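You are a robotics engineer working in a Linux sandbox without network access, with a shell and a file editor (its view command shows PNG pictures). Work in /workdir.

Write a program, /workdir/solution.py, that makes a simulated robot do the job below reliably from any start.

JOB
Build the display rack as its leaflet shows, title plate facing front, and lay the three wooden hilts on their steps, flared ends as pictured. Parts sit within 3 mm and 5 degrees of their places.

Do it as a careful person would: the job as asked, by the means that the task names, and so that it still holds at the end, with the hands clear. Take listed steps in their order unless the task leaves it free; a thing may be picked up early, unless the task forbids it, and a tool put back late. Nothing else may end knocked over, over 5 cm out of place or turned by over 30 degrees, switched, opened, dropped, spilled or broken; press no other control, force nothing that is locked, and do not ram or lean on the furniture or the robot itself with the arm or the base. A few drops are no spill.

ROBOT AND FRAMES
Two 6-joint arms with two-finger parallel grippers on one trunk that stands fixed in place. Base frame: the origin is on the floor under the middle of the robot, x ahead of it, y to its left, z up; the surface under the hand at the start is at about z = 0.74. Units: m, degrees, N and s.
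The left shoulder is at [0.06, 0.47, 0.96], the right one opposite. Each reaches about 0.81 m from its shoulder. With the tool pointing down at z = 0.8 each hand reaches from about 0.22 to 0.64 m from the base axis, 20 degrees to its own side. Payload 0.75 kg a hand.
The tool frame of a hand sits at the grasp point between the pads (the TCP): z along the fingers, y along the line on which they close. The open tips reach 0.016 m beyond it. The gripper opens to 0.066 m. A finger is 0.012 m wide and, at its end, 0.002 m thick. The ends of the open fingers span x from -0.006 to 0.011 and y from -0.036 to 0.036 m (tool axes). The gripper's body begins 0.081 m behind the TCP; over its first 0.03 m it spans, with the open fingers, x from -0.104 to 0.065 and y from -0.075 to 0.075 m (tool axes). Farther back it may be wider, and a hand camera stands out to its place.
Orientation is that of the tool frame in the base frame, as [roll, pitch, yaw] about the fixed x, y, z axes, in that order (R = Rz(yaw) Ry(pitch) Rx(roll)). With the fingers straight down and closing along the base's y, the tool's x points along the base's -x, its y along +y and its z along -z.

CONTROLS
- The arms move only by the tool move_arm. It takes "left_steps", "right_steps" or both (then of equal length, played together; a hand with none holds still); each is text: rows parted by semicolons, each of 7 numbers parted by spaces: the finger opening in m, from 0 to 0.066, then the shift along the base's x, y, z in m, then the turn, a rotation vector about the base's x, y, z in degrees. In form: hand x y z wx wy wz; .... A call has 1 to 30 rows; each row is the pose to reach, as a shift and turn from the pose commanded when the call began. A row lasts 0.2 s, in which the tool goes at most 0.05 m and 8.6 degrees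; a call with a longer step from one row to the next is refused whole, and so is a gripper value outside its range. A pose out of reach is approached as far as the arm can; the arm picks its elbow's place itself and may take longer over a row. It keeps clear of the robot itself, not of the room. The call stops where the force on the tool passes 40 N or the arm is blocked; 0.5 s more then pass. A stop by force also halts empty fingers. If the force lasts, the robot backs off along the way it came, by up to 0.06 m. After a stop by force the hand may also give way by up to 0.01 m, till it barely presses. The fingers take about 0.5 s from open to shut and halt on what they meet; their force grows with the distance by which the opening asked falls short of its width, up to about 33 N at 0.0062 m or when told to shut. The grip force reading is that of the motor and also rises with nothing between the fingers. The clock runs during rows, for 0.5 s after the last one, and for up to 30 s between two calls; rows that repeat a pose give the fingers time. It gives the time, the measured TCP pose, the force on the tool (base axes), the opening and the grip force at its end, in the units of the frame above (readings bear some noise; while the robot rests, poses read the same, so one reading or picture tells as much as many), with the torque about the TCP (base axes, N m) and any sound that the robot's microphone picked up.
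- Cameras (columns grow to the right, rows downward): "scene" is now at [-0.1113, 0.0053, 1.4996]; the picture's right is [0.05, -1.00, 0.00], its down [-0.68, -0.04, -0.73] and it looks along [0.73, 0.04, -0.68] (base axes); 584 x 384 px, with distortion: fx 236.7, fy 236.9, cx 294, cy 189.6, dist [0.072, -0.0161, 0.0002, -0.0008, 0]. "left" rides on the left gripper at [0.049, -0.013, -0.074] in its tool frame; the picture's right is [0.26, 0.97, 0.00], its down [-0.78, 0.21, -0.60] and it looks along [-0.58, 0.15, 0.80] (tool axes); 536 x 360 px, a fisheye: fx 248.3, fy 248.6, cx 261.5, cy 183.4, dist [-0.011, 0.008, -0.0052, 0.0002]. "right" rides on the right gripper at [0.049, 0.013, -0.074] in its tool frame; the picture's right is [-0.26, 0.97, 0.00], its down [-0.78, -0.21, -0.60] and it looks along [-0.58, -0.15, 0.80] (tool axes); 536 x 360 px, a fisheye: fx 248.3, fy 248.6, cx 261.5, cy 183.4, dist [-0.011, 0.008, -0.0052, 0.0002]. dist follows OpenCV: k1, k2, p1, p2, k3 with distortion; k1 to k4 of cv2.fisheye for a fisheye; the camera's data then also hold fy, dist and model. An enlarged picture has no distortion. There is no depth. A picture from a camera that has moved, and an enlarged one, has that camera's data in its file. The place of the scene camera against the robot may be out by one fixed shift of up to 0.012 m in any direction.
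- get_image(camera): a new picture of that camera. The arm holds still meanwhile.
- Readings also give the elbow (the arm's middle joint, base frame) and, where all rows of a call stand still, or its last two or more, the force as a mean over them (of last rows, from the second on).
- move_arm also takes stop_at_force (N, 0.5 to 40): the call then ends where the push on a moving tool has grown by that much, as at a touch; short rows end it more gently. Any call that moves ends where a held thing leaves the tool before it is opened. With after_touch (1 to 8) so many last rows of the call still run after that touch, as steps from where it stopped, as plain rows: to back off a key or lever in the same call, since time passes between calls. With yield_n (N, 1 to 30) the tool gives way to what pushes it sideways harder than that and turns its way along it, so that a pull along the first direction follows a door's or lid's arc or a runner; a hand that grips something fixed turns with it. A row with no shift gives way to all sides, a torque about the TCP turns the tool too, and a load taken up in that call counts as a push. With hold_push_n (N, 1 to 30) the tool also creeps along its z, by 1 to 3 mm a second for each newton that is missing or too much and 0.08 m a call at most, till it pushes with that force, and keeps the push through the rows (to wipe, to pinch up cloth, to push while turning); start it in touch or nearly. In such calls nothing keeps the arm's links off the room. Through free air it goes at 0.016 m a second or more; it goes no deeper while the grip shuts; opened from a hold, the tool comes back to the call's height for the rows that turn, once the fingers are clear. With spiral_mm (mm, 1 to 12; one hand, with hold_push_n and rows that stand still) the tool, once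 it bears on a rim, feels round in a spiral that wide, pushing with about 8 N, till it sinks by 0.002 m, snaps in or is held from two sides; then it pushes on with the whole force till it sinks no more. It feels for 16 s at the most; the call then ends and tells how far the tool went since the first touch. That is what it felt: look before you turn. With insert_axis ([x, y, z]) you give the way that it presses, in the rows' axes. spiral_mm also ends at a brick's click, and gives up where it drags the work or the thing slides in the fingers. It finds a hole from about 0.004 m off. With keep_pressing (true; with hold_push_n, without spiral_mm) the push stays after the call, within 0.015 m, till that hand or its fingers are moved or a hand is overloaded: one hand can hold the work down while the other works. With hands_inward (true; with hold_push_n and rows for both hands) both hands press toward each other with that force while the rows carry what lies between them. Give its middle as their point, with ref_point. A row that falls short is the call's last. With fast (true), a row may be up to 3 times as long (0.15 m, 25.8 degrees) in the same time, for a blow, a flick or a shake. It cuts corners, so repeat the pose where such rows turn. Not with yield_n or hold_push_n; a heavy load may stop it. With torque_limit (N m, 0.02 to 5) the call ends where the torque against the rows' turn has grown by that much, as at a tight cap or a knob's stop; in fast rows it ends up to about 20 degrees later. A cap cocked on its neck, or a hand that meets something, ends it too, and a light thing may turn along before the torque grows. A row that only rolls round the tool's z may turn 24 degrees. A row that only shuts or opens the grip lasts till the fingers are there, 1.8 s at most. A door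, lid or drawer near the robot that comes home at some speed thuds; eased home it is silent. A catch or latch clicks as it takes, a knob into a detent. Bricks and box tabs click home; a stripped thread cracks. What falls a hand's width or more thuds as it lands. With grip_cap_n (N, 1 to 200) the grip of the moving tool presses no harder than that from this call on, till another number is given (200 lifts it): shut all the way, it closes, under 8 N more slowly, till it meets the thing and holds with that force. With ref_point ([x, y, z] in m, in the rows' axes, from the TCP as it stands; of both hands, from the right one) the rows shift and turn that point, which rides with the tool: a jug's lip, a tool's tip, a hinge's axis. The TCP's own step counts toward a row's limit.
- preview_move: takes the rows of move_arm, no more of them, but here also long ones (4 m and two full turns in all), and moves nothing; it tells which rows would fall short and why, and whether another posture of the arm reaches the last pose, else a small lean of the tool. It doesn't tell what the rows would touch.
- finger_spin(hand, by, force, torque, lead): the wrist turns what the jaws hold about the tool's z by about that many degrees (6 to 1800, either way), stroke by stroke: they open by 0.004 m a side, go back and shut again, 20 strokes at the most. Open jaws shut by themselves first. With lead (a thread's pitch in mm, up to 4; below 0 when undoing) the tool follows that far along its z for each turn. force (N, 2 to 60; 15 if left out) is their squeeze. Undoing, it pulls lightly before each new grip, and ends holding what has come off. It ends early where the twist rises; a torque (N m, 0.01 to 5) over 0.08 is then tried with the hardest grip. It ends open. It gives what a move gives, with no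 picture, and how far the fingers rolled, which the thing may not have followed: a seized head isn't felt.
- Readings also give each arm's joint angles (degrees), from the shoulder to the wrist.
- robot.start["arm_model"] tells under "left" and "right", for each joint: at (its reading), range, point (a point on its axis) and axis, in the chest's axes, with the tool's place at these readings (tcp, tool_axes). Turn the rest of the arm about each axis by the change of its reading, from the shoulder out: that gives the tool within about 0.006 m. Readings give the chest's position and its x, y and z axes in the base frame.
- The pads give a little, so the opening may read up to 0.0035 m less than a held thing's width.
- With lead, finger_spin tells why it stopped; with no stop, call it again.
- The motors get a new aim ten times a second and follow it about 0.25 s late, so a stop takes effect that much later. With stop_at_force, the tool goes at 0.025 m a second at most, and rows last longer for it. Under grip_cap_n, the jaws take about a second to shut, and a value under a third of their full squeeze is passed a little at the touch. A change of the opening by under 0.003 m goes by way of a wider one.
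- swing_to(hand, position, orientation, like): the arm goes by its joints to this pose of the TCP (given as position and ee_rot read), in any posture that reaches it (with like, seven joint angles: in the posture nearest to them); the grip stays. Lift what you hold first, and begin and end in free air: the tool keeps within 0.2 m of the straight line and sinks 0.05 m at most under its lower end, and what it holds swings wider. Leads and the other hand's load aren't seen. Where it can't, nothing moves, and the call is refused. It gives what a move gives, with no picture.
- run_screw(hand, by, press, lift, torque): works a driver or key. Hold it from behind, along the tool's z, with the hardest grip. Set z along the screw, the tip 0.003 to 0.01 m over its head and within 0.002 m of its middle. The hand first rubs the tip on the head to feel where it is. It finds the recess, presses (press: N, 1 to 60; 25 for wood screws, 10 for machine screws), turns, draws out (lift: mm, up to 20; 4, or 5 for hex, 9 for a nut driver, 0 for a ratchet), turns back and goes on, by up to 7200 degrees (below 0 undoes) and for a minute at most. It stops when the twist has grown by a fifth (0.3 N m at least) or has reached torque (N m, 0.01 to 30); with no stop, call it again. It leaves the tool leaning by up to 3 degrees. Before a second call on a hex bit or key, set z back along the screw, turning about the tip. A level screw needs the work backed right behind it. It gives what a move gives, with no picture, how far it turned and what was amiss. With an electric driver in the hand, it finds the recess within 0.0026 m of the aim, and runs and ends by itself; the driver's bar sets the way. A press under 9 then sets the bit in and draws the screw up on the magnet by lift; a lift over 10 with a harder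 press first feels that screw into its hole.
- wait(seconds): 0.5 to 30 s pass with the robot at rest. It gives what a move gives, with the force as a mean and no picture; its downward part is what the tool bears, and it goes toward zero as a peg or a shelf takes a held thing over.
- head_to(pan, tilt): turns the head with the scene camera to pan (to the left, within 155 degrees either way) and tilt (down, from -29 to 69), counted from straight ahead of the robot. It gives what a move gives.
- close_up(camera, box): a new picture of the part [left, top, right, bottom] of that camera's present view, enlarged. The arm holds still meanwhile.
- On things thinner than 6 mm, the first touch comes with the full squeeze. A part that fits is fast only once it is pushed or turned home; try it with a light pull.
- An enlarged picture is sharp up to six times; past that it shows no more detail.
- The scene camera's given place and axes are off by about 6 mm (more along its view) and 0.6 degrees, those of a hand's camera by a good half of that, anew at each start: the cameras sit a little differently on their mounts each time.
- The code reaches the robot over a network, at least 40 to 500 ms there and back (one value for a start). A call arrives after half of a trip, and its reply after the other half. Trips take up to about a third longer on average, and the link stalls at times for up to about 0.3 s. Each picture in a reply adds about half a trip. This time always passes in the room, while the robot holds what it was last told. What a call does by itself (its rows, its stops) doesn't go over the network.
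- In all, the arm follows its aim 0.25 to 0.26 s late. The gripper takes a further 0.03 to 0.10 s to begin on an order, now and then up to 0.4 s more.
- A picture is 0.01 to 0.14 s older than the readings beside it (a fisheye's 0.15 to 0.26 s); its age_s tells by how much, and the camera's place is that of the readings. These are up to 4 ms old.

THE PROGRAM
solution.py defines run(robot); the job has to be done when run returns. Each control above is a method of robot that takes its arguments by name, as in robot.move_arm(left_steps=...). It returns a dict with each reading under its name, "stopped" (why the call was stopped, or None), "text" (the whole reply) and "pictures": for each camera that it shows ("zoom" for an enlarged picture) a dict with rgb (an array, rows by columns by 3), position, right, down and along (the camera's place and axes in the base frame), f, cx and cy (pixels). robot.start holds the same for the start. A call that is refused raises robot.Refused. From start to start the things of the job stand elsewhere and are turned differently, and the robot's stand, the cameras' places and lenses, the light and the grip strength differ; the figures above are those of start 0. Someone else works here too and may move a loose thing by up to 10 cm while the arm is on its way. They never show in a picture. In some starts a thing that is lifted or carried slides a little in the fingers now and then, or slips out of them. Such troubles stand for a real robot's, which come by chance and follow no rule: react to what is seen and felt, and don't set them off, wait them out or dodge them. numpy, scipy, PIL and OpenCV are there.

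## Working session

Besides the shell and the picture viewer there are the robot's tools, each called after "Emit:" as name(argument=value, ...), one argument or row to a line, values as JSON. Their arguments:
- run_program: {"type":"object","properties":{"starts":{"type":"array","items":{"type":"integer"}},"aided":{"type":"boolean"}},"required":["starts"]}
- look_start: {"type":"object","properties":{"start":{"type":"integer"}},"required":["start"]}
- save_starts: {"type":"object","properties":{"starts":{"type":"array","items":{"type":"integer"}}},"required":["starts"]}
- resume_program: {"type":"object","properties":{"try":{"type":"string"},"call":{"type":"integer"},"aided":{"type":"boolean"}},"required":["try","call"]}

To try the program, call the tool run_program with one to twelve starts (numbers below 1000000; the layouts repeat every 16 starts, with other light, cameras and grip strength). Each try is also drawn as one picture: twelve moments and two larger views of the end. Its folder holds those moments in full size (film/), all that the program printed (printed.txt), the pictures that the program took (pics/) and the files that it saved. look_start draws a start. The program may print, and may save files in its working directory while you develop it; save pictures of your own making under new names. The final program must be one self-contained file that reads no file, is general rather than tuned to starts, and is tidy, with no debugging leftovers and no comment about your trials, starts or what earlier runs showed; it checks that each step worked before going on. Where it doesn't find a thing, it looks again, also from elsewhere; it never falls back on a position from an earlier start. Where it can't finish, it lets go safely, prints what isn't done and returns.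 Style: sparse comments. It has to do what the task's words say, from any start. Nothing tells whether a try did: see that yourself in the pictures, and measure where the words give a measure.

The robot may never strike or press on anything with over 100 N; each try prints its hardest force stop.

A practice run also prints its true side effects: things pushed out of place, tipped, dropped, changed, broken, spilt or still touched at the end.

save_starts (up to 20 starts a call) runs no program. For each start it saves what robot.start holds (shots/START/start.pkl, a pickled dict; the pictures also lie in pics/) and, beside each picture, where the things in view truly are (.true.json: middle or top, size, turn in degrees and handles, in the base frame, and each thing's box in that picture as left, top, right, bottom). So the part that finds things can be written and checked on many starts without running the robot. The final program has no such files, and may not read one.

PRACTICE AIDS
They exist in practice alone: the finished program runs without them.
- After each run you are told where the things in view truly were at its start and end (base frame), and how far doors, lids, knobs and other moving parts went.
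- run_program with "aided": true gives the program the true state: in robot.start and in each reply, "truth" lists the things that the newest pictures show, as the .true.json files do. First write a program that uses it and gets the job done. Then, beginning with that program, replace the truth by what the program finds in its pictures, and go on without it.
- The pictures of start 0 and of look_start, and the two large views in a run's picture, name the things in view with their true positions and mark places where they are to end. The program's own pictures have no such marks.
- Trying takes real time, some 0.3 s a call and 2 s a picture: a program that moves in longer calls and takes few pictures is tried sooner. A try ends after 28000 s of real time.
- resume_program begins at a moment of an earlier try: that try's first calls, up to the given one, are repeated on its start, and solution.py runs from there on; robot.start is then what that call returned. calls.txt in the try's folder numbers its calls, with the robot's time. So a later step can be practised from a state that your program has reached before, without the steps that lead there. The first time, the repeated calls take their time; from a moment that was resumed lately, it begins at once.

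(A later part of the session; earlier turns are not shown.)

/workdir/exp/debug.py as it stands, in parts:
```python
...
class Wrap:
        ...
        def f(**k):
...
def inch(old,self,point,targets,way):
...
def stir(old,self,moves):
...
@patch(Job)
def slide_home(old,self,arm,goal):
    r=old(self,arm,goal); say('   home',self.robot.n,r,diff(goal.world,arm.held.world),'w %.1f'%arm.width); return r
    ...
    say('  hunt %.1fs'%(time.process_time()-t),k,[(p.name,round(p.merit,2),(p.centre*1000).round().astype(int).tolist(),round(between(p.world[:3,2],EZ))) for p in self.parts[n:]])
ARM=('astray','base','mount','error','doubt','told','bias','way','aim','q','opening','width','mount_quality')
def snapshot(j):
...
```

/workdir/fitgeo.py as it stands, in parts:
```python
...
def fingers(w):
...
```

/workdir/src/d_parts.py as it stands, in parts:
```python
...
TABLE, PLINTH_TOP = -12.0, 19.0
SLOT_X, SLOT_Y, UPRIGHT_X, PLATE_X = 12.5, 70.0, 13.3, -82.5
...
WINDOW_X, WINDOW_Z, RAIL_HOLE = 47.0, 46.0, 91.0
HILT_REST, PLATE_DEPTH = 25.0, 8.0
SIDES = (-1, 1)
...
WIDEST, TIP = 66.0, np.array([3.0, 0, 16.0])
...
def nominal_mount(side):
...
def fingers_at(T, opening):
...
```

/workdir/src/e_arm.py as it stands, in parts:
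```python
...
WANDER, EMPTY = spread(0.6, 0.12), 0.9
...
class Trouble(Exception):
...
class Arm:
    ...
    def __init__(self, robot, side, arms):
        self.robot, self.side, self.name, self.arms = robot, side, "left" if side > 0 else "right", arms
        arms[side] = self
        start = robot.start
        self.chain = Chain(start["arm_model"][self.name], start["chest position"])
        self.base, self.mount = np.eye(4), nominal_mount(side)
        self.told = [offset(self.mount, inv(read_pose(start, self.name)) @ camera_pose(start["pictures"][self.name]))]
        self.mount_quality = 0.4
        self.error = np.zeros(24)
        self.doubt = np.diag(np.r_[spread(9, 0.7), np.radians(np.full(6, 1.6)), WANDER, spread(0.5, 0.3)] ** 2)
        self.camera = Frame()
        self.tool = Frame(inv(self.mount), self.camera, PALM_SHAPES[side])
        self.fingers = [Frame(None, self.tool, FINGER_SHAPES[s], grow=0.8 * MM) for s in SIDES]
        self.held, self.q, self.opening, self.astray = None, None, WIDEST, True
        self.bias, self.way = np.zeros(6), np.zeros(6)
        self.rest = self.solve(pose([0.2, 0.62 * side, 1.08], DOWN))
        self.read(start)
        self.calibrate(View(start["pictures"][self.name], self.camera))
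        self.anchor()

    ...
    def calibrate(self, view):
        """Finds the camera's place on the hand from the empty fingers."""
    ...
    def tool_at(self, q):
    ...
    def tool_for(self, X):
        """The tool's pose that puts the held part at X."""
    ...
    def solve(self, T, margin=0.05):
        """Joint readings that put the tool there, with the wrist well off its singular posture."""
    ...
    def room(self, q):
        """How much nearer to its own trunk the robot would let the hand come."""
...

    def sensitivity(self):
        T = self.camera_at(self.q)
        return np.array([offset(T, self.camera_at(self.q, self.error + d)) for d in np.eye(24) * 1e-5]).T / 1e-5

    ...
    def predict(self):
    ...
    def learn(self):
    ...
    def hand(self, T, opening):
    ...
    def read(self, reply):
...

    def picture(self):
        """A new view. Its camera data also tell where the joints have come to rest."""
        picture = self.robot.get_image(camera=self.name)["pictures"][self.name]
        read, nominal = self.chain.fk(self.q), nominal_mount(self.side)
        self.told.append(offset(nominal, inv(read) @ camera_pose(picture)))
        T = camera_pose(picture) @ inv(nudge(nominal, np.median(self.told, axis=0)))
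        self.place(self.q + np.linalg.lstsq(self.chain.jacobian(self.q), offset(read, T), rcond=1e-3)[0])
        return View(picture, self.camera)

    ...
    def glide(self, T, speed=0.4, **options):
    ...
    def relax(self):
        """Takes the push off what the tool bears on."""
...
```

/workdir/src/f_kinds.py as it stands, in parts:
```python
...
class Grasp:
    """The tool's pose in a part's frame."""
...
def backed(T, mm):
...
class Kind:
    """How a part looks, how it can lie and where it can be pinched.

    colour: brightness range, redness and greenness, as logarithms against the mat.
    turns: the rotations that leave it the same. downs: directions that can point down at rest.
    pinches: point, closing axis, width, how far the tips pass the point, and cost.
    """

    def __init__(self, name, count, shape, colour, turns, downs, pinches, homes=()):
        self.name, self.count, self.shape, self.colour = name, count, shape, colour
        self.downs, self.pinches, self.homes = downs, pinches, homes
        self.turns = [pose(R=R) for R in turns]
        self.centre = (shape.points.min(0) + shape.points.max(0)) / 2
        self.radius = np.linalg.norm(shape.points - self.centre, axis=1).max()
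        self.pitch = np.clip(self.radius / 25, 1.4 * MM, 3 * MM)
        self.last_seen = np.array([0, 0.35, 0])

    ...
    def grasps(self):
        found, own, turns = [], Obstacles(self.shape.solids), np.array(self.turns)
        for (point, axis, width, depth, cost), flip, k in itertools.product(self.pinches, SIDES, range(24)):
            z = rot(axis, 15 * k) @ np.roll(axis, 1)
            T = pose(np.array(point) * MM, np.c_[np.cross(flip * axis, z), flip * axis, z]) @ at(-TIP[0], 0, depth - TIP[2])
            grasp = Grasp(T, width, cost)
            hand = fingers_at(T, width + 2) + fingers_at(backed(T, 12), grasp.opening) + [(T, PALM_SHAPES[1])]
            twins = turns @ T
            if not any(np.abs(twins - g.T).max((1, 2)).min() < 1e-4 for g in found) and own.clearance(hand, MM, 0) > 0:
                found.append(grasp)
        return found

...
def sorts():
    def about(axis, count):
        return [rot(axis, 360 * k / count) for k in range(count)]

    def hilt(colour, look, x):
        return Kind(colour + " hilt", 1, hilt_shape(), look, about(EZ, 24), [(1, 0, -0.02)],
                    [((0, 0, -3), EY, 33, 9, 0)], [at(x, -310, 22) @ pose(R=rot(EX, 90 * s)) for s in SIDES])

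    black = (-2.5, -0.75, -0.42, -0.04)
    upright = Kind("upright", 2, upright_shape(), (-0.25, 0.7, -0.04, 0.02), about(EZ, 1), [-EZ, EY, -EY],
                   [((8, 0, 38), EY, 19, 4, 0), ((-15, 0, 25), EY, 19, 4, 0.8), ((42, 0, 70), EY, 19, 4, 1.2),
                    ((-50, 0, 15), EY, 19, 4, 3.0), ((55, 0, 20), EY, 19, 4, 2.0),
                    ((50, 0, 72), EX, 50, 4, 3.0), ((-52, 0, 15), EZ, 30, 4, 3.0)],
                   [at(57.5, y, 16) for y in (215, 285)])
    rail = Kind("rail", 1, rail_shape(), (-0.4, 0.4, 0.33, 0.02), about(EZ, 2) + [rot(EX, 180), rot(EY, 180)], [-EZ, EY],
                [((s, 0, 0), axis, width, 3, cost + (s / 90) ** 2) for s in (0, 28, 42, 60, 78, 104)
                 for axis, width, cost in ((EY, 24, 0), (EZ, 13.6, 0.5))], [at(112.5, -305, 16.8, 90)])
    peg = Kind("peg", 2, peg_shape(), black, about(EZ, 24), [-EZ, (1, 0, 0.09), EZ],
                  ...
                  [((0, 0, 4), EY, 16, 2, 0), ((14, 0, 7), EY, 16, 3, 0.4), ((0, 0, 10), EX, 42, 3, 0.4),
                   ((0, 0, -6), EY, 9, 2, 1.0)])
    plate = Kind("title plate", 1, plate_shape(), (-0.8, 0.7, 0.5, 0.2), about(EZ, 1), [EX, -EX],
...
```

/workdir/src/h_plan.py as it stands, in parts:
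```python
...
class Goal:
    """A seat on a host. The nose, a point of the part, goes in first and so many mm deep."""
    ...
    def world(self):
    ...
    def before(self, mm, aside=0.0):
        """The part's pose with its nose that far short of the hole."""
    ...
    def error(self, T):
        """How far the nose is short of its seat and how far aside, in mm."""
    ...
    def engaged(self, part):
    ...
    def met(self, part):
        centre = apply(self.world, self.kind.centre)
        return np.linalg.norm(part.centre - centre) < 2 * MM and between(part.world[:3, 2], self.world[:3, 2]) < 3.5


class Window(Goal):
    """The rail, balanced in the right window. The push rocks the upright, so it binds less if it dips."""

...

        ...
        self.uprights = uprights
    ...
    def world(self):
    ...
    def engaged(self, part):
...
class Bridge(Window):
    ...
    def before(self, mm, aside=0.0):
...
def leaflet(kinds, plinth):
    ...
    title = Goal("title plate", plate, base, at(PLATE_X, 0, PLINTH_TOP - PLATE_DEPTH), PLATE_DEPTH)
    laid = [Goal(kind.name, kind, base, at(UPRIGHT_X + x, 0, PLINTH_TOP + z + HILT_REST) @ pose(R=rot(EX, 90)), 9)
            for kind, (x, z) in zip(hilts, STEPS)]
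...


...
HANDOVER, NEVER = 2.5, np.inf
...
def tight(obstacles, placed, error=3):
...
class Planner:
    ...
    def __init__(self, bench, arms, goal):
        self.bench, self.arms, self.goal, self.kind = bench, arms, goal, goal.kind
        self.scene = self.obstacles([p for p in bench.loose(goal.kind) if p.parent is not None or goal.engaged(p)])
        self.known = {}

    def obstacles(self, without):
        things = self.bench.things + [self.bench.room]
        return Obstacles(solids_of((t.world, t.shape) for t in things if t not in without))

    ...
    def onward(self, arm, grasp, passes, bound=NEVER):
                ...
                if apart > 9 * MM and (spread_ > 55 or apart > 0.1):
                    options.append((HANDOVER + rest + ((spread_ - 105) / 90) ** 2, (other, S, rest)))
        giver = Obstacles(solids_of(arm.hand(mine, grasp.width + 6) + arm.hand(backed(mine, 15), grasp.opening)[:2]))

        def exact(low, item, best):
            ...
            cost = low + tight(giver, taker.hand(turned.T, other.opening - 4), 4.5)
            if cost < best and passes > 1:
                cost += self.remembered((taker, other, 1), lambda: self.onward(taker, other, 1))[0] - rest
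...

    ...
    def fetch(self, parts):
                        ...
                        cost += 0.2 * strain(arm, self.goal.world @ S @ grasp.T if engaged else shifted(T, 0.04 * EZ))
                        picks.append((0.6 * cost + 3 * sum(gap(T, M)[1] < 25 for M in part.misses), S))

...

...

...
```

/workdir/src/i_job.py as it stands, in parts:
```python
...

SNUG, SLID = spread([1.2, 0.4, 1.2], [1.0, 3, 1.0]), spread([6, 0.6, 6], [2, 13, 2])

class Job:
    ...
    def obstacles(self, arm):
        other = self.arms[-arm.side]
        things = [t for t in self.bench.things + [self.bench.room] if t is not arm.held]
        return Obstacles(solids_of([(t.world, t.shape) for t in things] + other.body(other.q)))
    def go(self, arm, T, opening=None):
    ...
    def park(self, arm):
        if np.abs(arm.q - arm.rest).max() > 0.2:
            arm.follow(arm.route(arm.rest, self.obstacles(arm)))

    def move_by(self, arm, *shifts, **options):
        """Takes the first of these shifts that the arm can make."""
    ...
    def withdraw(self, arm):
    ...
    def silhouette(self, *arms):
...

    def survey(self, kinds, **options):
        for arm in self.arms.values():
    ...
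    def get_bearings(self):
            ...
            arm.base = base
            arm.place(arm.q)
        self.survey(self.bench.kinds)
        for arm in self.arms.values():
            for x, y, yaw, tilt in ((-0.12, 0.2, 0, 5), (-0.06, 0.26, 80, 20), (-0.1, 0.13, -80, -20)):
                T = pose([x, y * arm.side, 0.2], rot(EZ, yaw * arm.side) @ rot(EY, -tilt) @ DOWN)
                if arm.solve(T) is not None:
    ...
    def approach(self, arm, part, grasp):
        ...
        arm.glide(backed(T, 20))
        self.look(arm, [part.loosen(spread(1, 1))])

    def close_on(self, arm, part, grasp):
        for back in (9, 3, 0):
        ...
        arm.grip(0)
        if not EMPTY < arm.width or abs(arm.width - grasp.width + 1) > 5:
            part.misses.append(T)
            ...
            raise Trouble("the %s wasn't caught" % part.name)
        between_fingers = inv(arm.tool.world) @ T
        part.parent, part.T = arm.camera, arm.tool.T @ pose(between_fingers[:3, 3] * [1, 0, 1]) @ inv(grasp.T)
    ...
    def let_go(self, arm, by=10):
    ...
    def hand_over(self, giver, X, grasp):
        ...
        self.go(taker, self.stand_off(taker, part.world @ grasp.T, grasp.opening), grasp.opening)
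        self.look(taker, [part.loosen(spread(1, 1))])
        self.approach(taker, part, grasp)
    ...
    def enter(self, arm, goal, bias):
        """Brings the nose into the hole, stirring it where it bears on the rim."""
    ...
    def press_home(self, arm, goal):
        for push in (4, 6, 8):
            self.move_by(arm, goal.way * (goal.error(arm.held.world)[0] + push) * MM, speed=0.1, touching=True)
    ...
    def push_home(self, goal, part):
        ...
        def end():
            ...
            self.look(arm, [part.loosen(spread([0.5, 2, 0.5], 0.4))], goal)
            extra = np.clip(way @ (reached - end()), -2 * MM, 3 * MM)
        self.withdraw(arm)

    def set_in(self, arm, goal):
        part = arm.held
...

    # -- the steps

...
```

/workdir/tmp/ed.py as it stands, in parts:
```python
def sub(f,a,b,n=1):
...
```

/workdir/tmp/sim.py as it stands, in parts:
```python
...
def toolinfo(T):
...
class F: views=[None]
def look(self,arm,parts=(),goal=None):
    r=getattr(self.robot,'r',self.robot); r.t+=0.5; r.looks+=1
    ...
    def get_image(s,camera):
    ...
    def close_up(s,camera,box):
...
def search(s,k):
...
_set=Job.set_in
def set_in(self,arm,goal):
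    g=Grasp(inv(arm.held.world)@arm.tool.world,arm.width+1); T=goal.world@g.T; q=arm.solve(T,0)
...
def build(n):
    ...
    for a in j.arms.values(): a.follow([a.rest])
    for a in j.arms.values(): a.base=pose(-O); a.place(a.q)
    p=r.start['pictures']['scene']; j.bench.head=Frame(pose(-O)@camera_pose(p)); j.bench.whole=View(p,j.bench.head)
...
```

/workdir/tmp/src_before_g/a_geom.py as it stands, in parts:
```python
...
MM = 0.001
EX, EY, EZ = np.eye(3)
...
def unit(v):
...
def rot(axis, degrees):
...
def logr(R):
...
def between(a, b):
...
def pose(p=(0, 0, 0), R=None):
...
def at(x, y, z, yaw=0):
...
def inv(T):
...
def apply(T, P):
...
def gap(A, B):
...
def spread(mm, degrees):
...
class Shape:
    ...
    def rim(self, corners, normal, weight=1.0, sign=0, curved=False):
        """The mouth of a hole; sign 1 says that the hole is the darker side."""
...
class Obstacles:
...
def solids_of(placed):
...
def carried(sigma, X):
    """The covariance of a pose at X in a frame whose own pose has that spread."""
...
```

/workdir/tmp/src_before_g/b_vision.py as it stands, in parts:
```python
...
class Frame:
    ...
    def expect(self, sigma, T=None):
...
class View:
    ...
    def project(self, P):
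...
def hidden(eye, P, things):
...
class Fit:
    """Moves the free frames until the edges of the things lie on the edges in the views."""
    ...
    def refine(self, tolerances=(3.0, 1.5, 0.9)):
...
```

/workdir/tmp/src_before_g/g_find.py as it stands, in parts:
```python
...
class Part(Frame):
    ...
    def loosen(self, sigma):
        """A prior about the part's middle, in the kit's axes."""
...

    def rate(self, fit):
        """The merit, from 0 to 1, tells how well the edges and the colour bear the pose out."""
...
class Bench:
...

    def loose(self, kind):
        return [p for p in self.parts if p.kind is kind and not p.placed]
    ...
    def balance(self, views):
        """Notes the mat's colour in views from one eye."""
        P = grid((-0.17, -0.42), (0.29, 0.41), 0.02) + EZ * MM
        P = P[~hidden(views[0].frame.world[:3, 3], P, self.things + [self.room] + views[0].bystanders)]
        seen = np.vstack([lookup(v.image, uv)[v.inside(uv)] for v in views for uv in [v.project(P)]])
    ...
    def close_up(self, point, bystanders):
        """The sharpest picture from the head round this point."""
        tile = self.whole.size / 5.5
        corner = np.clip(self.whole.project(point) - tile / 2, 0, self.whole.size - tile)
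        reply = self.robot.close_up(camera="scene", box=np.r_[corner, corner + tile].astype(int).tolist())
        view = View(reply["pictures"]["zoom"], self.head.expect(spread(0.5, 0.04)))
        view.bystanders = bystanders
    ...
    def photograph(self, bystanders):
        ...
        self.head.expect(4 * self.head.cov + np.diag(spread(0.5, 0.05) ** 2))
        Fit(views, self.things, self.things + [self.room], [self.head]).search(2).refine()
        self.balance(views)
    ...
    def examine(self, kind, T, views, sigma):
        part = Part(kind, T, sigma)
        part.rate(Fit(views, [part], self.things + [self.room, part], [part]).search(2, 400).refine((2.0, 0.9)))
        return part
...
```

```bash
cd /workdir; grep -l -E "close_up.*(left|right)" runs/*/calls.txt | head; sed -n 1,100p src/b_vision.py; cat mk.py; sed -n 1,150p src/a_geom.py
```

```text
# ---------------------------------------------------------------- model-based vision

class Frame:
    """A pose under a parent frame, with a prior for fitting and an optional shape."""

    def __init__(self, T=None, parent=None, shape=None, name="", grow=-0.4 * MM):
        self.T = np.eye(4) if T is None else T
        self.parent, self.shape, self.name, self.grow = parent, shape, name, grow
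        self.mean, self.root, self.cov = self.T, np.eye(6) * 1e3, np.eye(6) * 1e-6

    @property
    def world(self):
        return self.T if self.parent is None else self.parent.world @ self.T

    def under(self, other):
        return self is other or (self.parent is not None and self.parent.under(other))

    def attach(self, parent):
        self.T = self.world if parent is None else inv(parent.world) @ self.world
        self.parent = parent

    def expect(self, sigma, T=None):
        if T is not None:
            self.T = T
        self.mean = self.T
        self.cov = np.diag(np.square(sigma)) if np.ndim(sigma) == 1 else sigma
        self.root = np.linalg.cholesky(np.linalg.inv(self.cov)).T
        return self


class View:
    def __init__(self, picture, frame):
        self.frame = frame
        self.f = np.array([picture["f"], picture.get("fy", picture["f"])], float)
        self.c = np.array([picture["cx"], picture["cy"]], float)
        self.model = picture.get("model", "pinhole")
        self.k = np.array(picture.get("dist", np.zeros(5)), float)
        self.rgb = np.asarray(picture["rgb"])
        self.size = np.array(self.rgb.shape[1::-1])
        self.image = cv2.GaussianBlur(self.rgb.astype(np.float32), (0, 0), 0.7)
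        self.blurred = {0: self.image}
        self.bystanders = []

    def smooth(self, sigma):
        if sigma not in self.blurred:
            self.blurred[sigma] = cv2.GaussianBlur(self.image, (0, 0), sigma)
        return self.blurred[sigma]

    def pixels(self, P):
        k = self.k
        if self.model == "fisheye":
            r = np.maximum(np.hypot(P[..., 0], P[..., 1]), 1e-12)
            t = np.minimum(np.arctan2(r, P[..., 2]), 1.7)
            s = t * t
            return P[..., :2] * (t * (1 + s * (k[0] + s * (k[1] + s * (k[2] + s * k[3])))) / r)[..., None] * self.f + self.c
        p = P[..., :2] / np.maximum(P[..., 2:], 1e-4)
        if self.model != "pinhole":
            x, y = p[..., 0], p[..., 1]
            s = np.minimum(x * x + y * y, 3)
            p = p * (1 + s * (k[0] + s * k[1]))[..., None] + np.stack(
                [2 * k[2] * x * y + k[3] * (s + 2 * x * x), k[2] * (s + 2 * y * y) + 2 * k[3] * x * y], -1)
        return p * self.f + self.c

    def project(self, P):
        return self.pixels(apply(inv(self.frame.world), P))

    def rays(self, uv):
        """World directions of pixels."""
        p = ((np.asarray(uv, float).reshape(-1, 2) - self.c) / self.f)
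        if self.model == "fisheye":
            r = np.maximum(np.linalg.norm(p, axis=1), 1e-9)
            t = r.copy()
            for _ in range(5):
                t = r / (1 + t * t * np.polyval(self.k[3::-1], t * t))
            d = np.c_[p * (np.sin(t) / r)[:, None], np.cos(t)]
        else:
            q = cv2.undistortPoints(p[:, None], np.eye(3), self.k)[:, 0]
            d = unit(np.c_[q, np.ones(len(q))])
        return d @ self.frame.world[:3, :3].T

    def on_plane(self, uv, z):
        eye, d = self.frame.world[:3, 3], self.rays(uv)
        return eye + d * ((z - eye[2]) / np.minimum(d[:, 2], -1e-3))[:, None]

    def inside(self, uv, margin=4):
        ok = ((uv > margin) & (uv < self.size - 1 - margin)).all(-1)
        if self.model == "fisheye":
            ok &= np.linalg.norm((uv - self.c) / self.f, axis=-1) < 1.0
        return ok

    def derivative(self, P):
        return np.stack([self.pixels(P + e * 1e-5) - self.pixels(P - e * 1e-5) for e in np.eye(3)], -1) / 2e-5


def hidden(eye, P, things):
    out = np.zeros(len(P), bool)
    for thing in things:
        back = inv(thing.world)
"""./py mk.py [stop=NAME] [resume=RUN:CALL] [extra files]: debug build"""
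import sys,glob,pickle,base64,zlib
s=''.join(open(f).read() for f in sorted(glob.glob('/workdir/src/*.py')))+open('/workdir/exp/debug.py').read()
for a in sys.argv[1:]:
    if a.startswith('stop='): s+='\nSTOP_AFTER=%r\n'%a[5:]
    elif a.startswith('skip='): s+='\nSKIP=%r\n'%a[5:].split(',')
    elif a.startswith('maxt='): s+='\nMAXT=%s\n'%a[5:]
    elif a.startswith('resume='):
        R=[]
        for x in a[7:].split(','):
            run,call=x.split(':'); S=pickle.load(open('/workdir/runs/%s/states.pkl'%run,'rb')); t=[float(l.split()[1]) for l in open('/workdir/runs/%s/calls.txt'%run) if l.split()[0]==call][0]
            R.append(dict(start=S['start'],state=S[int(call)],call=int(call),time=t))
        s+='\nimport base64,zlib\nRESUME=pickle.loads(zlib.decompress(base64.b64decode(%r)))\n'%base64.b64encode(zlib.compress(pickle.dumps(R)))
    else: s+=open(a).read()
compile(s,'solution.py','exec'); open('/workdir/solution.py','w').write(s)
import contextlib
import copy
import functools
import itertools

import cv2
import numpy as np
from scipy.spatial import ConvexHull
from scipy.spatial.transform import Rotation

MM = 0.001
EX, EY, EZ = np.eye(3)


# ---------------------------------------------------------------- poses

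def unit(v):
    v = np.asarray(v, float)
    return v / np.maximum(np.linalg.norm(v, axis=-1, keepdims=True), 1e-12)


def rotv(v):
    return cv2.Rodrigues(np.asarray(v, float))[0]


def rot(axis, degrees):
    return rotv(unit(axis) * np.radians(degrees))


def logr(R):
    return Rotation.from_matrix(R).as_rotvec()


def angle(R):
    return np.degrees(np.arccos(np.clip((np.trace(R[:3, :3]) - 1) / 2, -1, 1)))


def between(a, b):
    return np.degrees(np.arccos(np.clip(unit(a) @ unit(b), -1, 1)))


def align(a, b):
    c = np.cross(a, b)
    return rot(c, between(a, b)) if np.linalg.norm(c) > 1e-9 else np.eye(3)


def pose(p=(0, 0, 0), R=None):
    T = np.eye(4)
    T[:3, 3] = p
    if R is not None:
        T[:3, :3] = R
    return T


def at(x, y, z, yaw=0):
    return pose(np.array([x, y, z]) * MM, rot(EZ, yaw))


def inv(T):
    return pose(-T[:3, :3].T @ T[:3, 3], T[:3, :3].T)


def apply(T, P):
    return np.asarray(P) @ T[:3, :3].T + T[:3, 3]


def shifted(T, d):
    return pose(T[:3, 3] + d, T[:3, :3])


def nudge(T, d):
    return T @ pose(d[:3], rotv(d[3:]))


def offset(A, B):
    D = inv(A) @ B
    return np.r_[D[:3, 3], logr(D[:3, :3])]


def gap(A, B):
    return np.linalg.norm(A[:3, 3] - B[:3, 3]), angle(A[:3, :3].T @ B[:3, :3])


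def blend(A, B, s):
    return pose(A[:3, 3] + s * (B[:3, 3] - A[:3, 3]), rotv(s * logr(B[:3, :3] @ A[:3, :3].T)) @ A[:3, :3])


def spread(mm, degrees):
    return np.r_[np.broadcast_to(mm, 3) * MM, np.radians(np.broadcast_to(degrees, 3))]


# ---------------------------------------------------------------- shapes

class Convex:
    def __init__(self, points):
        hull = ConvexHull(points)
        self.points = np.asarray(points)[hull.vertices]
        planes = np.unique(np.round(hull.equations, 6), axis=0)
        self.n, self.d = planes[:, :3], planes[:, 3]
        self.centre = (self.points.min(0) + self.points.max(0)) / 2
        self.radius = np.linalg.norm(self.points - self.centre, axis=1).max()
        pitch = max(2.5 * MM, self.radius / 14)
        normals = hull.equations[:, :3]
        self.ridges = [(*hull.points[np.intersect1d(hull.simplices[i], hull.simplices[j])], normals[i], normals[j])
                       for i, near in enumerate(hull.neighbors) for j in near if i < j and normals[i] @ normals[j] < 0.999]
        skin = np.vstack([np.linspace(a, b, 2 + int(np.linalg.norm(a - b) / pitch)) for a, b, _, _ in self.ridges])
        self.skin = np.unique(np.round(skin, 5), axis=0)

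    def moved(self, T):
        other = copy.copy(self)
        other.n = self.n @ T[:3, :3].T
        other.d = self.d - other.n @ T[:3, 3]
        other.centre, other.skin = apply(T, self.centre), apply(T, self.skin)
        return other

    def distance(self, P):
        return (P @ self.n.T + self.d).max(-1)

    def blocks(self, eye, P, grow):
        ray = P - eye
        s = np.clip(ray @ (self.centre - eye) / (ray * ray).sum(1), 0, 1)
        near = np.linalg.norm(eye + s[:, None] * ray - self.centre, axis=1) < self.radius + 2 * abs(grow)
        if near.any():
            rate = ray[near] @ self.n.T
            rate[np.abs(rate) < 1e-12] = 1e-12
            t = (grow - self.d - self.n @ eye) / rate
            enter = np.where(rate < 0, t, 0).max(1)
            leave = np.where(rate > 0, t, 1).min(1)
            near[near] = np.maximum(enter, 0) < np.minimum(leave, 1)
        return near


class Shape:
    """Edges to look for and convex solids that hide them. Built in mm, kept in m."""

    def __init__(self, tone=0):
        self.tone = tone
        self.rows, self.cones, self.solids, self.groups = [], [], [], 0
        self._table = None

    def edge(self, a, b, n1, n2, bevel=0.0, weight=1.0, sign=0, outline=False, same=False):
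        self.groups += not same
        self.rows.append(np.r_[np.multiply(a, MM), np.multiply(b, MM), n1, n2, bevel * MM, weight, sign,
                               outline, self.groups])
        return self

    @property
    def table(self):
        if self._table is None:
            self._table = np.array(self.rows).reshape(-1, 17)
```

```bash
cd /workdir; cp solution.py tmp/solution_025.py; cp -r src tmp/src_before_h; cat > solution.py <<'E'
import numpy as np
np.set_printoptions(precision=4,suppress=True)
def run(robot):
    def show(p): print({k:(np.array(v) if k!='rgb' else v.shape) for k,v in p.items()})
    r=robot.get_image(camera='left'); show(r['pictures']['left'])
    for box in ([220,155,309,215],[60,40,149,100],[300,250,434,340]):
        r=robot.close_up(camera='left',box=box); print(box, r['text'][:300]); show(r['pictures']['zoom'])
E
```

```text
(no output)
```

Emit:
run_program(
  starts=[0],
)

```text
start 0: the program ran to its end; ended at 1 s after 4 calls; force stops 0; side effects: none; picture: runs/026_start0/film.png
truly, at the start (base frame, m): stepped upright middle [0.513, 0.275, 0.805], turned -90.0 degrees; stepped upright middle [0.513, 0.345, 0.805], turned -90.0 degrees; oak tie rail middle [0.606, -0.305, 0.759], turned -122.0 degrees; locking peg middle [0.337, 0.307, 0.782], turned -108.0 degrees; locking peg middle [0.39, 0.445, 0.782], turned -73.0 degrees; hilt saddle middle [0.284, 0.264, 0.768], turned 83.0 degrees; hilt saddle middle [0.292, 0.161, 0.767], turned -70.0 degrees; hilt saddle middle [0.45, 0.516, 0.754], turned 179.0 degrees; hilt saddle middle [0.649, 0.289, 0.767], turned -85.0 degrees; hilt saddle middle [0.569, 0.472, 0.767], turned 2.0 degrees; hilt saddle middle [0.5, 0.473, 0.767],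 turned 59.0 degrees; brass title plate middle [0.303, 0.06, 0.767], turned -90.0 degrees; cream wooden hilt middle [0.408, -0.25, 0.774], turned -90.0 degrees; red wooden hilt middle [0.483, -0.25, 0.774], turned -90.0 degrees; brown wooden hilt middle [0.333, -0.25, 0.774], turned -90.0 degrees; walnut plinth middle [0.456, 0.06, 0.761], turned -90.0 degrees
truly, at the end (base frame, m): stepped upright middle [0.513, 0.275, 0.805], turned -90.0 degrees; stepped upright middle [0.513, 0.345, 0.805], turned -90.0 degrees; oak tie rail middle [0.606, -0.305, 0.759], turned -122.0 degrees; locking peg middle [0.337, 0.307, 0.782], turned -108.0 degrees; locking peg middle [0.39, 0.445, 0.782], turned -73.0 degrees; hilt saddle middle [0.284, 0.264, 0.768], turned 83.0 degrees; hilt saddle middle [0.292, 0.161, 0.767], turned -70.0 degrees; hilt saddle middle [0.45, 0.516, 0.754], turned 179.0 degrees; hilt saddle middle [0.649, 0.289, 0.767], turned -85.0 degrees; hilt saddle middle [0.569, 0.472, 0.767], turned 2.0 degrees; hilt saddle middle [0.5, 0.473, 0.767], turned 59.0 degrees; brass title plate middle [0.303, 0.06, 0.767], turned -90.0 degrees; cream wooden hilt middle [0.408, -0.25, 0.774], turned -90.0 degrees; red wooden hilt middle [0.483, -0.25, 0.774], turned -90.0 degrees; brown wooden hilt middle [0.333, -0.25, 0.774], turned -90.0 degrees; walnut plinth middle [0.456, 0.06, 0.761], turned -90.0 degrees
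{'position': array([0.2933, 0.4008, 1.0936]), 'right': array([-0.2566,  0.9665,  0.0082]), 'down': array([0.7851, 0.2035, 0.585 ]), 'along': array([ 0.5637,  0.1565, -0.811 ]), 'f': array(248.3), 'cx': array(261.5), 'cy': array(183.4), 'fy': array(248.6), 'dist': array([-0.011 ,  0.008 , -0.0052,  0.0002]), 'model': array('fisheye', dtype='<U7'), 'age_s': array(0.239), 'rgb': (360, 536, 3)}
[220, 155, 309, 215] 5.92 times; it has an f, cx and cy of its own
{'position': array([0.2933, 0.4008, 1.0936]), 'right': array([-0.2567,  0.9665,  0.0079]), 'down': array([0.7851, 0.2037, 0.5849]), 'along': array([ 0.5637,  0.1563, -0.8111]), 'f': array(1469.8), 'cx': array(249.5), 'cy': array(258.1), 'age_s': array(0.242), 'rgb': (536, 536, 3)}
[60, 40, 149, 100] 2.80 times; it has an f, cx and cy of its own
{'position': array([0.2933, 0.4007, 1.0936]), 'right': array([-0.2568,  0.9664,  0.0072]), 'down': array([0.7851, 0.2042, 0.5847]), 'along': array([ 0.5635,  0.1558, -0.8113]), 'f': array(696.4), 'cx': array(891.1), 'cy': array(716.1), 'age_s': array(0.255), 'rgb': (536, 536, 3)}
[300, 250, 434, 340] 2.50 times; it has an f, cx and cy of its own
{'position': array([0.2933, 0.4007, 1.0936]), 'right': array([-0.2568,  0.9664,  0.0071]), 'down': array([0.7851, 0.2043, 0.5846]), 'along': array([ 0.5635,  0.1557, -0.8113]), 'f': array(620.6), 'cx': array(-99.7), 'cy': array(-106.2), 'age_s': array(0.258), 'rgb': (536, 536, 3)}
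```

```bash
cd /workdir; cat tmp/ed.py; cat > tmp/e.py <<'E'
from ed import *
sub('e_arm','''        self.calibrate(View(start["pictures"][self.name], self.camera))
''','''        self.whole = View(start["pictures"][self.name], self.camera)
        self.calibrate(self.whole)
''')
sub('e_arm','''    def picture(self):
        """A new view. Its camera data also tell where the joints have come to rest."""
        picture = self.robot.get_image(camera=self.name)["pictures"][self.name]
''','''    def picture(self, focus=None):
        """A new view, enlarged round the focus if there is one. Its data also tell where the joints have come to rest."""
        if focus is None:
            picture = self.robot.get_image(camera=self.name)["pictures"][self.name]
        else:
            picture = self.robot.close_up(camera=self.name, box=self.whole.box(focus))["pictures"]["zoom"]
''')
sub('e_arm','''    def sensitivity(self):''','''    def overlook(self, point):
        """Turns the rest pose so that the camera sees this point between the open fingers."""
        place = apply(self.base, [0.19, 0.58 * self.side, 1.17])
        along = unit(point - place)
        right = unit(np.cross(EZ, along))
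        self.rest = self.solve(pose(place, rot(right, 12) @ np.c_[right, np.cross(along, right), along]) @ self.tool.T)

    @property
    def resting(self):
        return np.abs(self.q - self.rest).max() < 0.1 and (self.held or self.width > WIDEST - 5)

    def sensitivity(self):''')
sub('b_vision','''    def derivative(self, P):''','''    def box(self, point):
        """The part of the picture round a point that bears the greatest enlargement."""
        tile = self.size / 5.5
        corner = np.clip(self.project(point) - tile / 2, 0, self.size - tile)
        return np.r_[corner, corner + tile].astype(int).tolist()

    def derivative(self, P):''')
sub('g_find','''        tile = self.whole.size / 5.5
        corner = np.clip(self.whole.project(point) - tile / 2, 0, self.whole.size - tile)
        reply = self.robot.close_up(camera="scene", box=np.r_[corner, corner + tile].astype(int).tolist())
''','''        reply = self.robot.close_up(camera="scene", box=self.whole.box(point))
''')
E
./py tmp/e.py; cat > tmp/t5.py <<'E'
import sys; sys.argv=sys.argv[:1]
exec(open('/workdir/tmp/sim.py').read().split("if __name__")[0])
for n in (0,2,9,6,3):
    j=build(n)
    for a in j.arms.values():
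        q0=a.rest; a.overlook(np.array([0.015,-0.04*a.side,0.08]))
        T=a.tool_at(a.rest); a.place(a.rest)
        P=np.array([[x,y,z] for x,z in((-.085,.02),(-.037,.06),(.063,.125)) for y in(-.07,.07)])
        print(n,a.name,np.degrees(q0).round(),np.degrees(a.rest).round(),toolinfo(T),'room %.3f'%a.room(a.rest),apply(inv(a.base),T[:3,3]).round(2),a.whole.project(P).round().astype(int).tolist(),hidden(a.camera.world[:3,3],P,j.silhouette(a)).any())
E
./py tmp/t5.py
```

```text
def sub(f,a,b,n=1):
    p='/workdir/'+f; s=open(p).read()
    assert s.count(a)>=1,('missing',f,a[:60])
    assert n!=1 or s.count(a)==1,('twice',f,a[:60])
    open(p,'w').write(s.replace(a,b))
def cut(f,start,end,new):
    p='/workdir/'+f; s=open(p).read(); i=s.index(start); j=s.index(end,i+1) if end else len(s)
    open(p,'w').write(s[:i]+new+s[j:])Traceback (most recent call last):
  File "/workdir/tmp/e.py", line 2, in <module>
    sub('e_arm','''        self.calibrate(View(start["pictures"][self.name], self.camera))
    ~~~^^^^^^^^^^^^^^^^^^^^^^^^^^^^^^^^^^^^^^^^^^^^^^^^^^^^^^^^^^^^^^^^^^^^^^^^^^^^^^^^^^^
    ''','''        self.whole = View(start["pictures"][self.name], self.camera)
    ^^^^^^^^^^^^^^^^^^^^^^^^^^^^^^^^^^^^^^^^^^^^^^^^^^^^^^^^^^^^^^^^^^^^^^^^^^^
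            self.calibrate(self.whole)
            ^^^^^^^^^^^^^^^^^^^^^^^^^^
    ''')
    ^^^^
  File "/workdir/tmp/ed.py", line 2, in sub
    p='/workdir/'+f; s=open(p).read()
                       ~~~~^^^
FileNotFoundError: [Errno 2] No such file or directory: '/workdir/e_arm'
Traceback (most recent call last):
  File "/workdir/tmp/t5.py", line 6, in <module>
    q0=a.rest; a.overlook(np.array([0.015,-0.04*a.side,0.08]))
               ^^^^^^^^^^
AttributeError: 'Arm' object has no attribute 'overlook'
```

```bash
cd /workdir; cat > tmp/ed.py <<'E'
def path(f): return '/workdir/'+f if '/' in f or '.' in f else '/workdir/src/%s.py'%f
def sub(f,a,b,n=1):
    p=path(f); s=open(p).read()
    assert s.count(a)>=1,('missing',f,a[:60])
    assert n!=1 or s.count(a)==1,('twice',f,a[:60])
    open(p,'w').write(s.replace(a,b))
def cut(f,start,end,new):
    p=path(f); s=open(p).read(); i=s.index(start); j=s.index(end,i+1) if end else len(s)
    open(p,'w').write(s[:i]+new+s[j:])
E
./py tmp/e.py; ./py tmp/t5.py
```

```text
0 right [-47. -29. 114.   0.  95. -47.] [ -36.  -36.  113.   17.  106. -115.] tilt 16 az   67 camz -0.6 room 0.087 [ 0.22 -0.52  1.11] [[279, 196], [293, 218], [264, 211], [279, 231], [231, 237], [252, 253]] True
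0 left [-47. -29. 114.  -0.  95. -47.] [ -33.  -36.  113.   13.  104. -109.] tilt 13 az  -63 camz -0.6 room 0.091 [0.22 0.52 1.11] [[227, 214], [246, 187], [241, 230], [263, 205], [272, 257], [298, 236]] True
2 right [-47. -29. 114.   0.  95. -47.] [ -32.  -36.  113.   11.  104. -111.] tilt 11 az   66 camz -0.7 room 0.087 [ 0.22 -0.52  1.11] [[282, 183], [299, 214], [263, 202], [283, 230], [224, 234], [250, 258]] True
2 left [-47. -29. 114.  -0.  95. -47.] [ -36.  -36.  113.   17.  107. -119.] tilt 17 az  -72 camz -0.6 room 0.081 [0.21 0.51 1.11] [[231, 219], [241, 198], [244, 231], [256, 212], [272, 253], [289, 237]] True
9 right [-47. -29. 114.   0.  95. -47.] [ -36.  -35.  113.   16.  102. -101.] tilt 16 az   53 camz -0.6 room 0.104 [ 0.23 -0.52  1.11] [[267, 194], [292, 214], [253, 211], [280, 229], [226, 240], [255, 254]] True
9 left [-47. -29. 114.  -0.  95. -47.] [ -37.  -35.  113.   18.  103. -105.] tilt 18 az  -57 camz -0.6 room 0.101 [0.23 0.52 1.11] [[233, 216], [254, 198], [244, 230], [267, 214], [268, 253], [294, 240]] True
6 right [-47. -29. 114.   0.  95. -47.] [ -36.  -36.  113.   16.  107. -118.] tilt 16 az   71 camz -0.6 room 0.082 [ 0.21 -0.51  1.11] [[282, 196], [293, 218], [266, 211], [280, 231], [233, 236], [250, 253]] True
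6 left [-47. -29. 114.  -0.  95. -47.] [ -33.  -36.  113.   12.  104. -112.] tilt 12 az  -67 camz -0.7 room 0.086 [0.21 0.52 1.11] [[226, 215], [241, 186], [241, 231], [259, 204], [273, 257], [297, 235]] True
3 right [-47. -29. 114.   0.  95. -47.] [ -36.  -35.  113.   17.  103. -106.] tilt 17 az   59 camz -0.6 room 0.098 [ 0.23 -0.52  1.11] [[272, 195], [292, 215], [257, 211], [280, 230], [228, 239], [254, 254]] True
3 left [-47. -29. 114.  -0.  95. -47.] [ -36.  -35.  113.   16.  103. -105.] tilt 16 az  -58 camz -0.6 room 0.099 [0.23 0.52 1.11] [[230, 215], [252, 194], [243, 229], [267, 211], [269, 254], [296, 239]] True
```

```bash
cd /workdir; cat > tmp/e.py <<'E'
from ed import *
cut('e_arm','    def overlook(','    def sensitivity','''    def overlook(self, point):
        """Turns the rest pose so that the camera sees this point between the fingers."""
        place = apply(self.base, [0.21, 0.6 * self.side, 1.17])
        along = unit(point - place)
        right = unit(np.cross(EZ, along))
        q = self.solve(pose(place, rot(right, 12) @ np.c_[right, np.cross(along, right), along]) @ self.tool.T)
        self.rest = self.rest if q is None else q

    @property
    def resting(self):
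        return np.abs(self.q - self.rest).max() < 0.1

''')
sub('i_job','''        if np.abs(arm.q - arm.rest).max() > 0.2:
''','''        if not arm.resting:
''')
cut('i_job','    def look(self','    def survey(','''    def locate(self, arm, view, landmarks):
        """Fits a hand's camera to things that stand still."""
        doubt = arm.doubt
        view.bystanders = arm.fingers + self.silhouette(self.arms[-arm.side])
        for arm.doubt in (doubt, 9 * doubt):
            arm.predict()
            fit = Fit([view], landmarks, self.bench.blockers, [arm.camera])
            if np.sqrt(np.diag(arm.expected)[:3].max()) * view.f[0] > 0.37:
                fit.search()
            quality, count = fit.refine().quality()
            if quality > 0.45:
                return True
            if count < 150:
                break
        arm.doubt = doubt
        arm.predict()
        return False

    def look(self, arm, parts=(), goal=None):
        """Fits the cameras and the parts within their priors. At a goal the head and the idle hand look too."""
        bench, other, views, free, located = self.bench, self.arms[-arm.side], [], list(parts), []
        landmarks = [t for t in bench.things if t not in parts]
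        if goal:
            views.append(bench.close_up(goal.focus, self.silhouette(*self.arms.values())))
            free += [bench.head] + [host.expect(host.play) for host in goal.hosts]
        if goal and other.resting:
            view = other.picture(goal.focus)
            if self.locate(other, view, landmarks):
                views, located = views + [view], [other]
        views.insert(0, arm.picture())
        located += [arm] * self.locate(arm, views[0], landmarks)
        for part in parts:
            Fit(views, [part], bench.blockers, [part]).search(3, 800)
        fit = Fit(views, bench.things, bench.blockers, [a.camera for a in located] + free).refine()
        for a in located:
            a.learn()
        for view in views:
            bench.balance([view])
        for part in parts:
            part.rate(fit)
        return fit

    def look_at_held(self, arm, goal=None):
        """Takes the part to sit in the fingers as it did, unless another pose fits clearly better."""
        part, start = arm.held, arm.held.T
        grip = inv(arm.tool.T @ pose(TIP * MM)) @ start
        views = self.look(arm, [part.expect(carried(STILL, grip))], goal).views
        best = part.merit, part.T
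        for sigma, doubt, enough, count in ((SNUG, 0.03, 0.72, 800), (SLID, 0.06, 0.6, 3000)):
            if best[0] < enough:
                part.expect(carried(sigma, grip), start)
                part.rate(Fit(views, [part], self.bench.blockers, [part]).search(4, count).refine())
                best = (part.merit, part.T) if part.merit > best[0] + doubt else best
        part.merit, part.T = best

''')
sub('i_job','SNUG, SLID = spread([1.2, 0.4, 1.2], [1.0, 3, 1.0]), spread([6, 0.6, 6], [2, 13, 2])',
 'STILL = spread([0.45, 0.3, 0.45], [0.6, 0.9, 0.6])\nSNUG = spread([1.5, 0.5, 1.5], [1.2, 3, 1.2])\nSLID = spread([6, 0.6, 6], [2, 13, 2])')
sub('i_job','things = [t for t in self.bench.things + [self.bench.room] if t is not arm.held]','things = [t for t in self.bench.blockers if t is not arm.held]')
sub('g_find','''    def loose(self, kind):''','''    @property
    def blockers(self):
        return self.things + [self.room]

    def loose(self, kind):''')
sub('g_find','P, self.things + [self.room] + views[0].bystanders)','P, self.blockers + views[0].bystanders)')
sub('g_find','Fit(views, self.things, self.things + [self.room], [self.head])','Fit(views, self.things, self.blockers, [self.head])')
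sub('g_find','self.things + [self.room, part], [part])','self.blockers + [part], [part])')
sub('h_plan','''        things = self.bench.things + [self.bench.room]
        return Obstacles(solids_of((t.world, t.shape) for t in things if t not in without))''','''        return Obstacles(solids_of((t.world, t.shape) for t in self.bench.blockers if t not in without))''')
sub('i_job','''            arm.place(arm.q)
        self.survey(self.bench.kinds)
        for arm in self.arms.values():
''','''            arm.place(arm.q)
        self.survey(self.bench.kinds)
        for arm in self.arms.values():
            arm.overlook(np.array([10, -40 * arm.side, 80]) * MM)
''')
# taking
sub('i_job','''        self.look(arm, [part.loosen(spread(1, 1))])

    def close_on''','''        self.look(arm, [part.loosen(spread(0.8, 0.7))])
        if part.merit < 0.35:
            self.miss(arm, part, grasp)

    def miss(self, arm, part, grasp):
        part.misses.append(grasp.T)
        arm.grip(grasp.opening)
        self.withdraw(arm)
        raise Trouble("the %s wasn't caught" % part.name)

    def close_on''')
cut('i_job','        if not EMPTY < arm.width or abs(','        between_fingers','''        if not max(EMPTY, 0.85 * grasp.width - 2) < arm.width < grasp.width + 1.4:
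            self.miss(arm, part, grasp)
''')
sub('i_job','''        self.look(taker, [part.loosen(spread(1, 1))])''','''        self.look(taker, [part.loosen(spread(1, 0.7))])''')
sub('h_plan','3 * sum(gap(T, M)[1] < 25 for M in part.misses), S))','part.repeats(S @ grasp.T), S))')
sub('g_find','''    def rate(self, fit):''','''    def repeats(self, T):
        """A cost for trying a grasp that is like one that failed."""
        return 3 * sum(gap(T, M)[1] < 25 for M in self.misses)

    def rate(self, fit):''')
sub('h_plan','''        self.scene = self.obstacles([p for p in bench.loose(goal.kind) if p.parent is not None or goal.engaged(p)])
''','''        self.held = [p for p in bench.loose(goal.kind) if p.parent is not None]
        self.scene = self.obstacles(self.held + [p for p in bench.loose(goal.kind) if goal.engaged(p)])
''')
cut('h_plan','                    options.append((HANDOVER + rest + ((spread_','            if cost < best and passes > 1','''                    cost = HANDOVER + rest + ((spread_ - 105) / 90) ** 2 + sum(p.repeats(T) for p in self.held)
                    options.append((cost, (other, S, rest)))
        holding = Obstacles(solids_of(arm.hand(mine, grasp.width)))
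        leaving = Obstacles(holding.solids + solids_of(sum((fingers_at(backed(mine, s), grasp.opening) for s in (0, 12, 25)), [])))

        def exact(low, item, best):
            other, S, rest = item
            turned = other.turned(S)
            cost = low + tight(leaving, taker.hand(turned.T, other.width), 5)
            if cost < best:
                cost += tight(holding, fingers_at(turned.T, other.opening) + fingers_at(backed(turned.T, 12), other.opening), 4)
''')
# views of a grasp
sub('f_kinds','''    pinches: point, closing axis, width, how far the tips pass the point, and cost.
''','''    pinches: point, closing axis, width, how far the tips pass the point, and cost.
    blind: an axis along which it is hard to make out.
''')
sub('f_kinds','downs, pinches, homes=()):','downs, pinches, homes=(), blind=(0, 0, 0)):')
sub('f_kinds','self.downs, self.pinches, self.homes = downs, pinches, homes','self.downs, self.pinches, self.homes, self.blind = downs, pinches, homes, blind')
sub('f_kinds','''            grasp = Grasp(T, width, cost)
''','''            sight = unit(self.centre - apply(T, nominal_mount(0)[:3, 3]))
            grasp = Grasp(T, width, cost + 6 * max(abs(sight @ self.blind) - 0.6, 0))
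''')
sub('f_kinds','((0, 0, -6), EY, 9, 2, 1.0)])','((0, 0, -6), EY, 9, 2, 1.0)], blind=EX)')
# pressing, laying
cut('i_job','        for push in (4, 6, 8):','    def slide_home','''        for push, near in ((4, 1.5), (6, 2), (8, 3)):
            self.move_by(arm, goal.way * (goal.error(arm.held.world)[0] + push) * MM, speed=0.1, touching=True)
            if push > 4:
                self.stir(arm, goal)
            arm.relax()
            self.look_at_held(arm, goal)
            short = goal.error(arm.held.world)[0]
            if short < near:
                return short > -3
        return False

''')
cut('i_job','    def set_in(','    # -- the steps','''    def insert(self, arm, goal):
        part, bias = arm.held, np.zeros(3)
        for _ in range(3):
            if not -3 < goal.error(part.world)[0] < goal.depth - 3 and (goal.firm or goal.error(part.world)[0] > 0):
                self.enter(arm, goal, bias)
            if (self.press_home if goal.firm else self.slide_home)(arm, goal):
                return
            # A long tenon that leans has one end in its slot and the other on the rim.
            lean = np.cross(goal.way, logr(part.world[:3, :3] @ goal.world[:3, :3].T))
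            bias = bias + unit(lean) * (part.kind.radius > 0.04 and np.linalg.norm(lean) > 0.05)
            arm.glide(arm.tool_for(goal.before(8)), touching=True)
        raise Trouble("the %s jams" % part.name)

    def lay(self, arm, goal):
        """Centres the hilt just over its saddles and sets it down lightly: under a push it would slide along."""
        part = arm.held
        for attempt in range(8):
            if not attempt or gap(part.world, goal.world)[1] > goal.skew:
                arm.glide(arm.tool_for(goal.before(0)), 0.3, rest=1, touching=True)
            else:
                arm.inch(part.world[:3, 3], [goal.before(3 - goal.depth)[:3, 3]], goal.way)
            self.look_at_held(arm, goal)
            short, aside = goal.error(part.world)
            if short < 4.5 and (np.abs(aside) < [1.6, 0.8, 1]).all():
                break
        arm.inch(part.world[:3, 3], [goal.before(-goal.depth - 0.5)[:3, 3]], goal.way)

    def set_in(self, arm, goal):
        part = arm.held
        if not goal.engaged(part):
            high = arm.tool_for(goal.before(35))
            self.go(arm, high if arm.solve(high) is not None else arm.tool_for(goal.before(20)))
            self.look_at_held(arm, goal)
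        (self.lay if isinstance(goal, Cradle) else self.insert)(arm, goal)
        self.let_go(arm)
        self.look(arm, [part.loosen(spread(1.2, 1.2))], goal)

''')
sub('i_job','''            extra = np.clip(way @ (reached - end()), -2 * MM, 3 * MM)
        self.withdraw(arm)
''','''            extra = np.clip(way @ (reached - end()), -2 * MM, 3 * MM)
        self.withdraw(arm)
        arm.grip(30)
''')
sub('h_plan','''class Window(Goal):''','''class Cradle(Goal):
    """A hilt's place in two saddles, which leave it free only along its length."""

    def met(self, part):
        return super().met(part) and abs(self.error(part.world)[1][1]) < 1.5


class Window(Goal):''')
sub('h_plan','laid = [Goal(kind.name, kind, base, at(UPRIGHT_X + x, 0, PLINTH_TOP + z + HILT_REST)','laid = [Cradle(kind.name, kind, base, at(HILT_X + x, 0, PLINTH_TOP + z + HILT_REST)')
sub('h_plan','< 2 * MM and between(part.world[:3, 2], self.world[:3, 2]) < 3.5','< 2.3 * MM and between(part.world[:3, 2], self.world[:3, 2]) < 4')
sub('d_parts','HILT_REST, PLATE_DEPTH = 25.0, 8.0','HILT_X, HILT_REST, PLATE_DEPTH = 14.0, 25.6, 8.0')
sub('exp/debug.py',"ARM=('astray',","ARM=('rest','astray',")
E
./py tmp/e.py; ./py tmp/t5.py | cut -c1-150; sed -i 's/^    for a in j.arms.values(): a.base=pose(-O); a.place(a.q)/    for a in j.arms.values(): a.base=pose(-O); a.place(a.q); a.overlook(np.array([10,-40*a.side,80])*MM); a.follow([a.rest])/' tmp/sim.py; grep -n "Fake.close_up\|def close_up" -A3 tmp/sim.py | head -20
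```

```text
0 right [-47. -29. 114.   0.  95. -47.] [ -38.  -30.  110.   17.  105. -119.] tilt 17 az   69 camz -0.6 room 0.110 [ 0.23 -0.53  1.11] [[280, 197], [2
0 left [-47. -29. 114.  -0.  95. -47.] [ -35.  -31.  110.   13.  103. -113.] tilt 13 az  -66 camz -0.6 room 0.114 [0.24 0.54 1.11] [[227, 215], [243, 
2 right [-47. -29. 114.   0.  95. -47.] [ -34.  -31.  110.   11.  103. -116.] tilt 11 az   69 camz -0.7 room 0.110 [ 0.23 -0.54  1.11] [[284, 185], [2
2 left [-47. -29. 114.  -0.  95. -47.] [ -38.  -30.  110.   17.  107. -123.] tilt 17 az  -74 camz -0.6 room 0.104 [0.23 0.53 1.11] [[231, 220], [240, 
9 right [-47. -29. 114.   0.  95. -47.] [ -37.  -30.  109.   17.  101. -105.] tilt 16 az   55 camz -0.6 room 0.120 [ 0.25 -0.54  1.11] [[269, 194], [2
9 left [-47. -29. 114.  -0.  95. -47.] [ -38.  -30.  109.   18.  102. -109.] tilt 18 az  -59 camz -0.6 room 0.121 [0.25 0.54 1.12] [[233, 217], [252, 
6 right [-47. -29. 114.   0.  95. -47.] [ -37.  -31.  110.   16.  106. -122.] tilt 16 az   73 camz -0.6 room 0.105 [ 0.23 -0.53  1.11] [[284, 197], [2
6 left [-47. -29. 114.  -0.  95. -47.] [ -35.  -31.  110.   12.  103. -117.] tilt 12 az  -70 camz -0.7 room 0.109 [0.23 0.54 1.11] [[226, 216], [239, 
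3 right [-47. -29. 114.   0.  95. -47.] [ -38.  -30.  109.   17.  103. -110.] tilt 17 az   61 camz -0.6 room 0.120 [ 0.24 -0.54  1.11] [[273, 196], [2
3 left [-47. -29. 114.  -0.  95. -47.] [ -37.  -30.  109.   16.  102. -109.] tilt 16 az  -60 camz -0.6 room 0.120 [0.24 0.54 1.11] [[230, 215], [250, 
45:    def close_up(s,camera,box):
46-        p=s.start['pictures']['scene']; k=584/(box[2]-box[0])
47-        return {'pictures':{'zoom':dict(rgb=p['rgb'],f=p['f']*k,cx=(p['cx']-box[0])*k,cy=(p['cy']-box[1])*k)},'text':''}
48:    Fake.get_image=get_image; Fake.close_up=close_up
49-    def look(self,arm,parts=(),goal=None):
50-        b=self.bench
51-        key=(goal and goal.name,len(parts))
```

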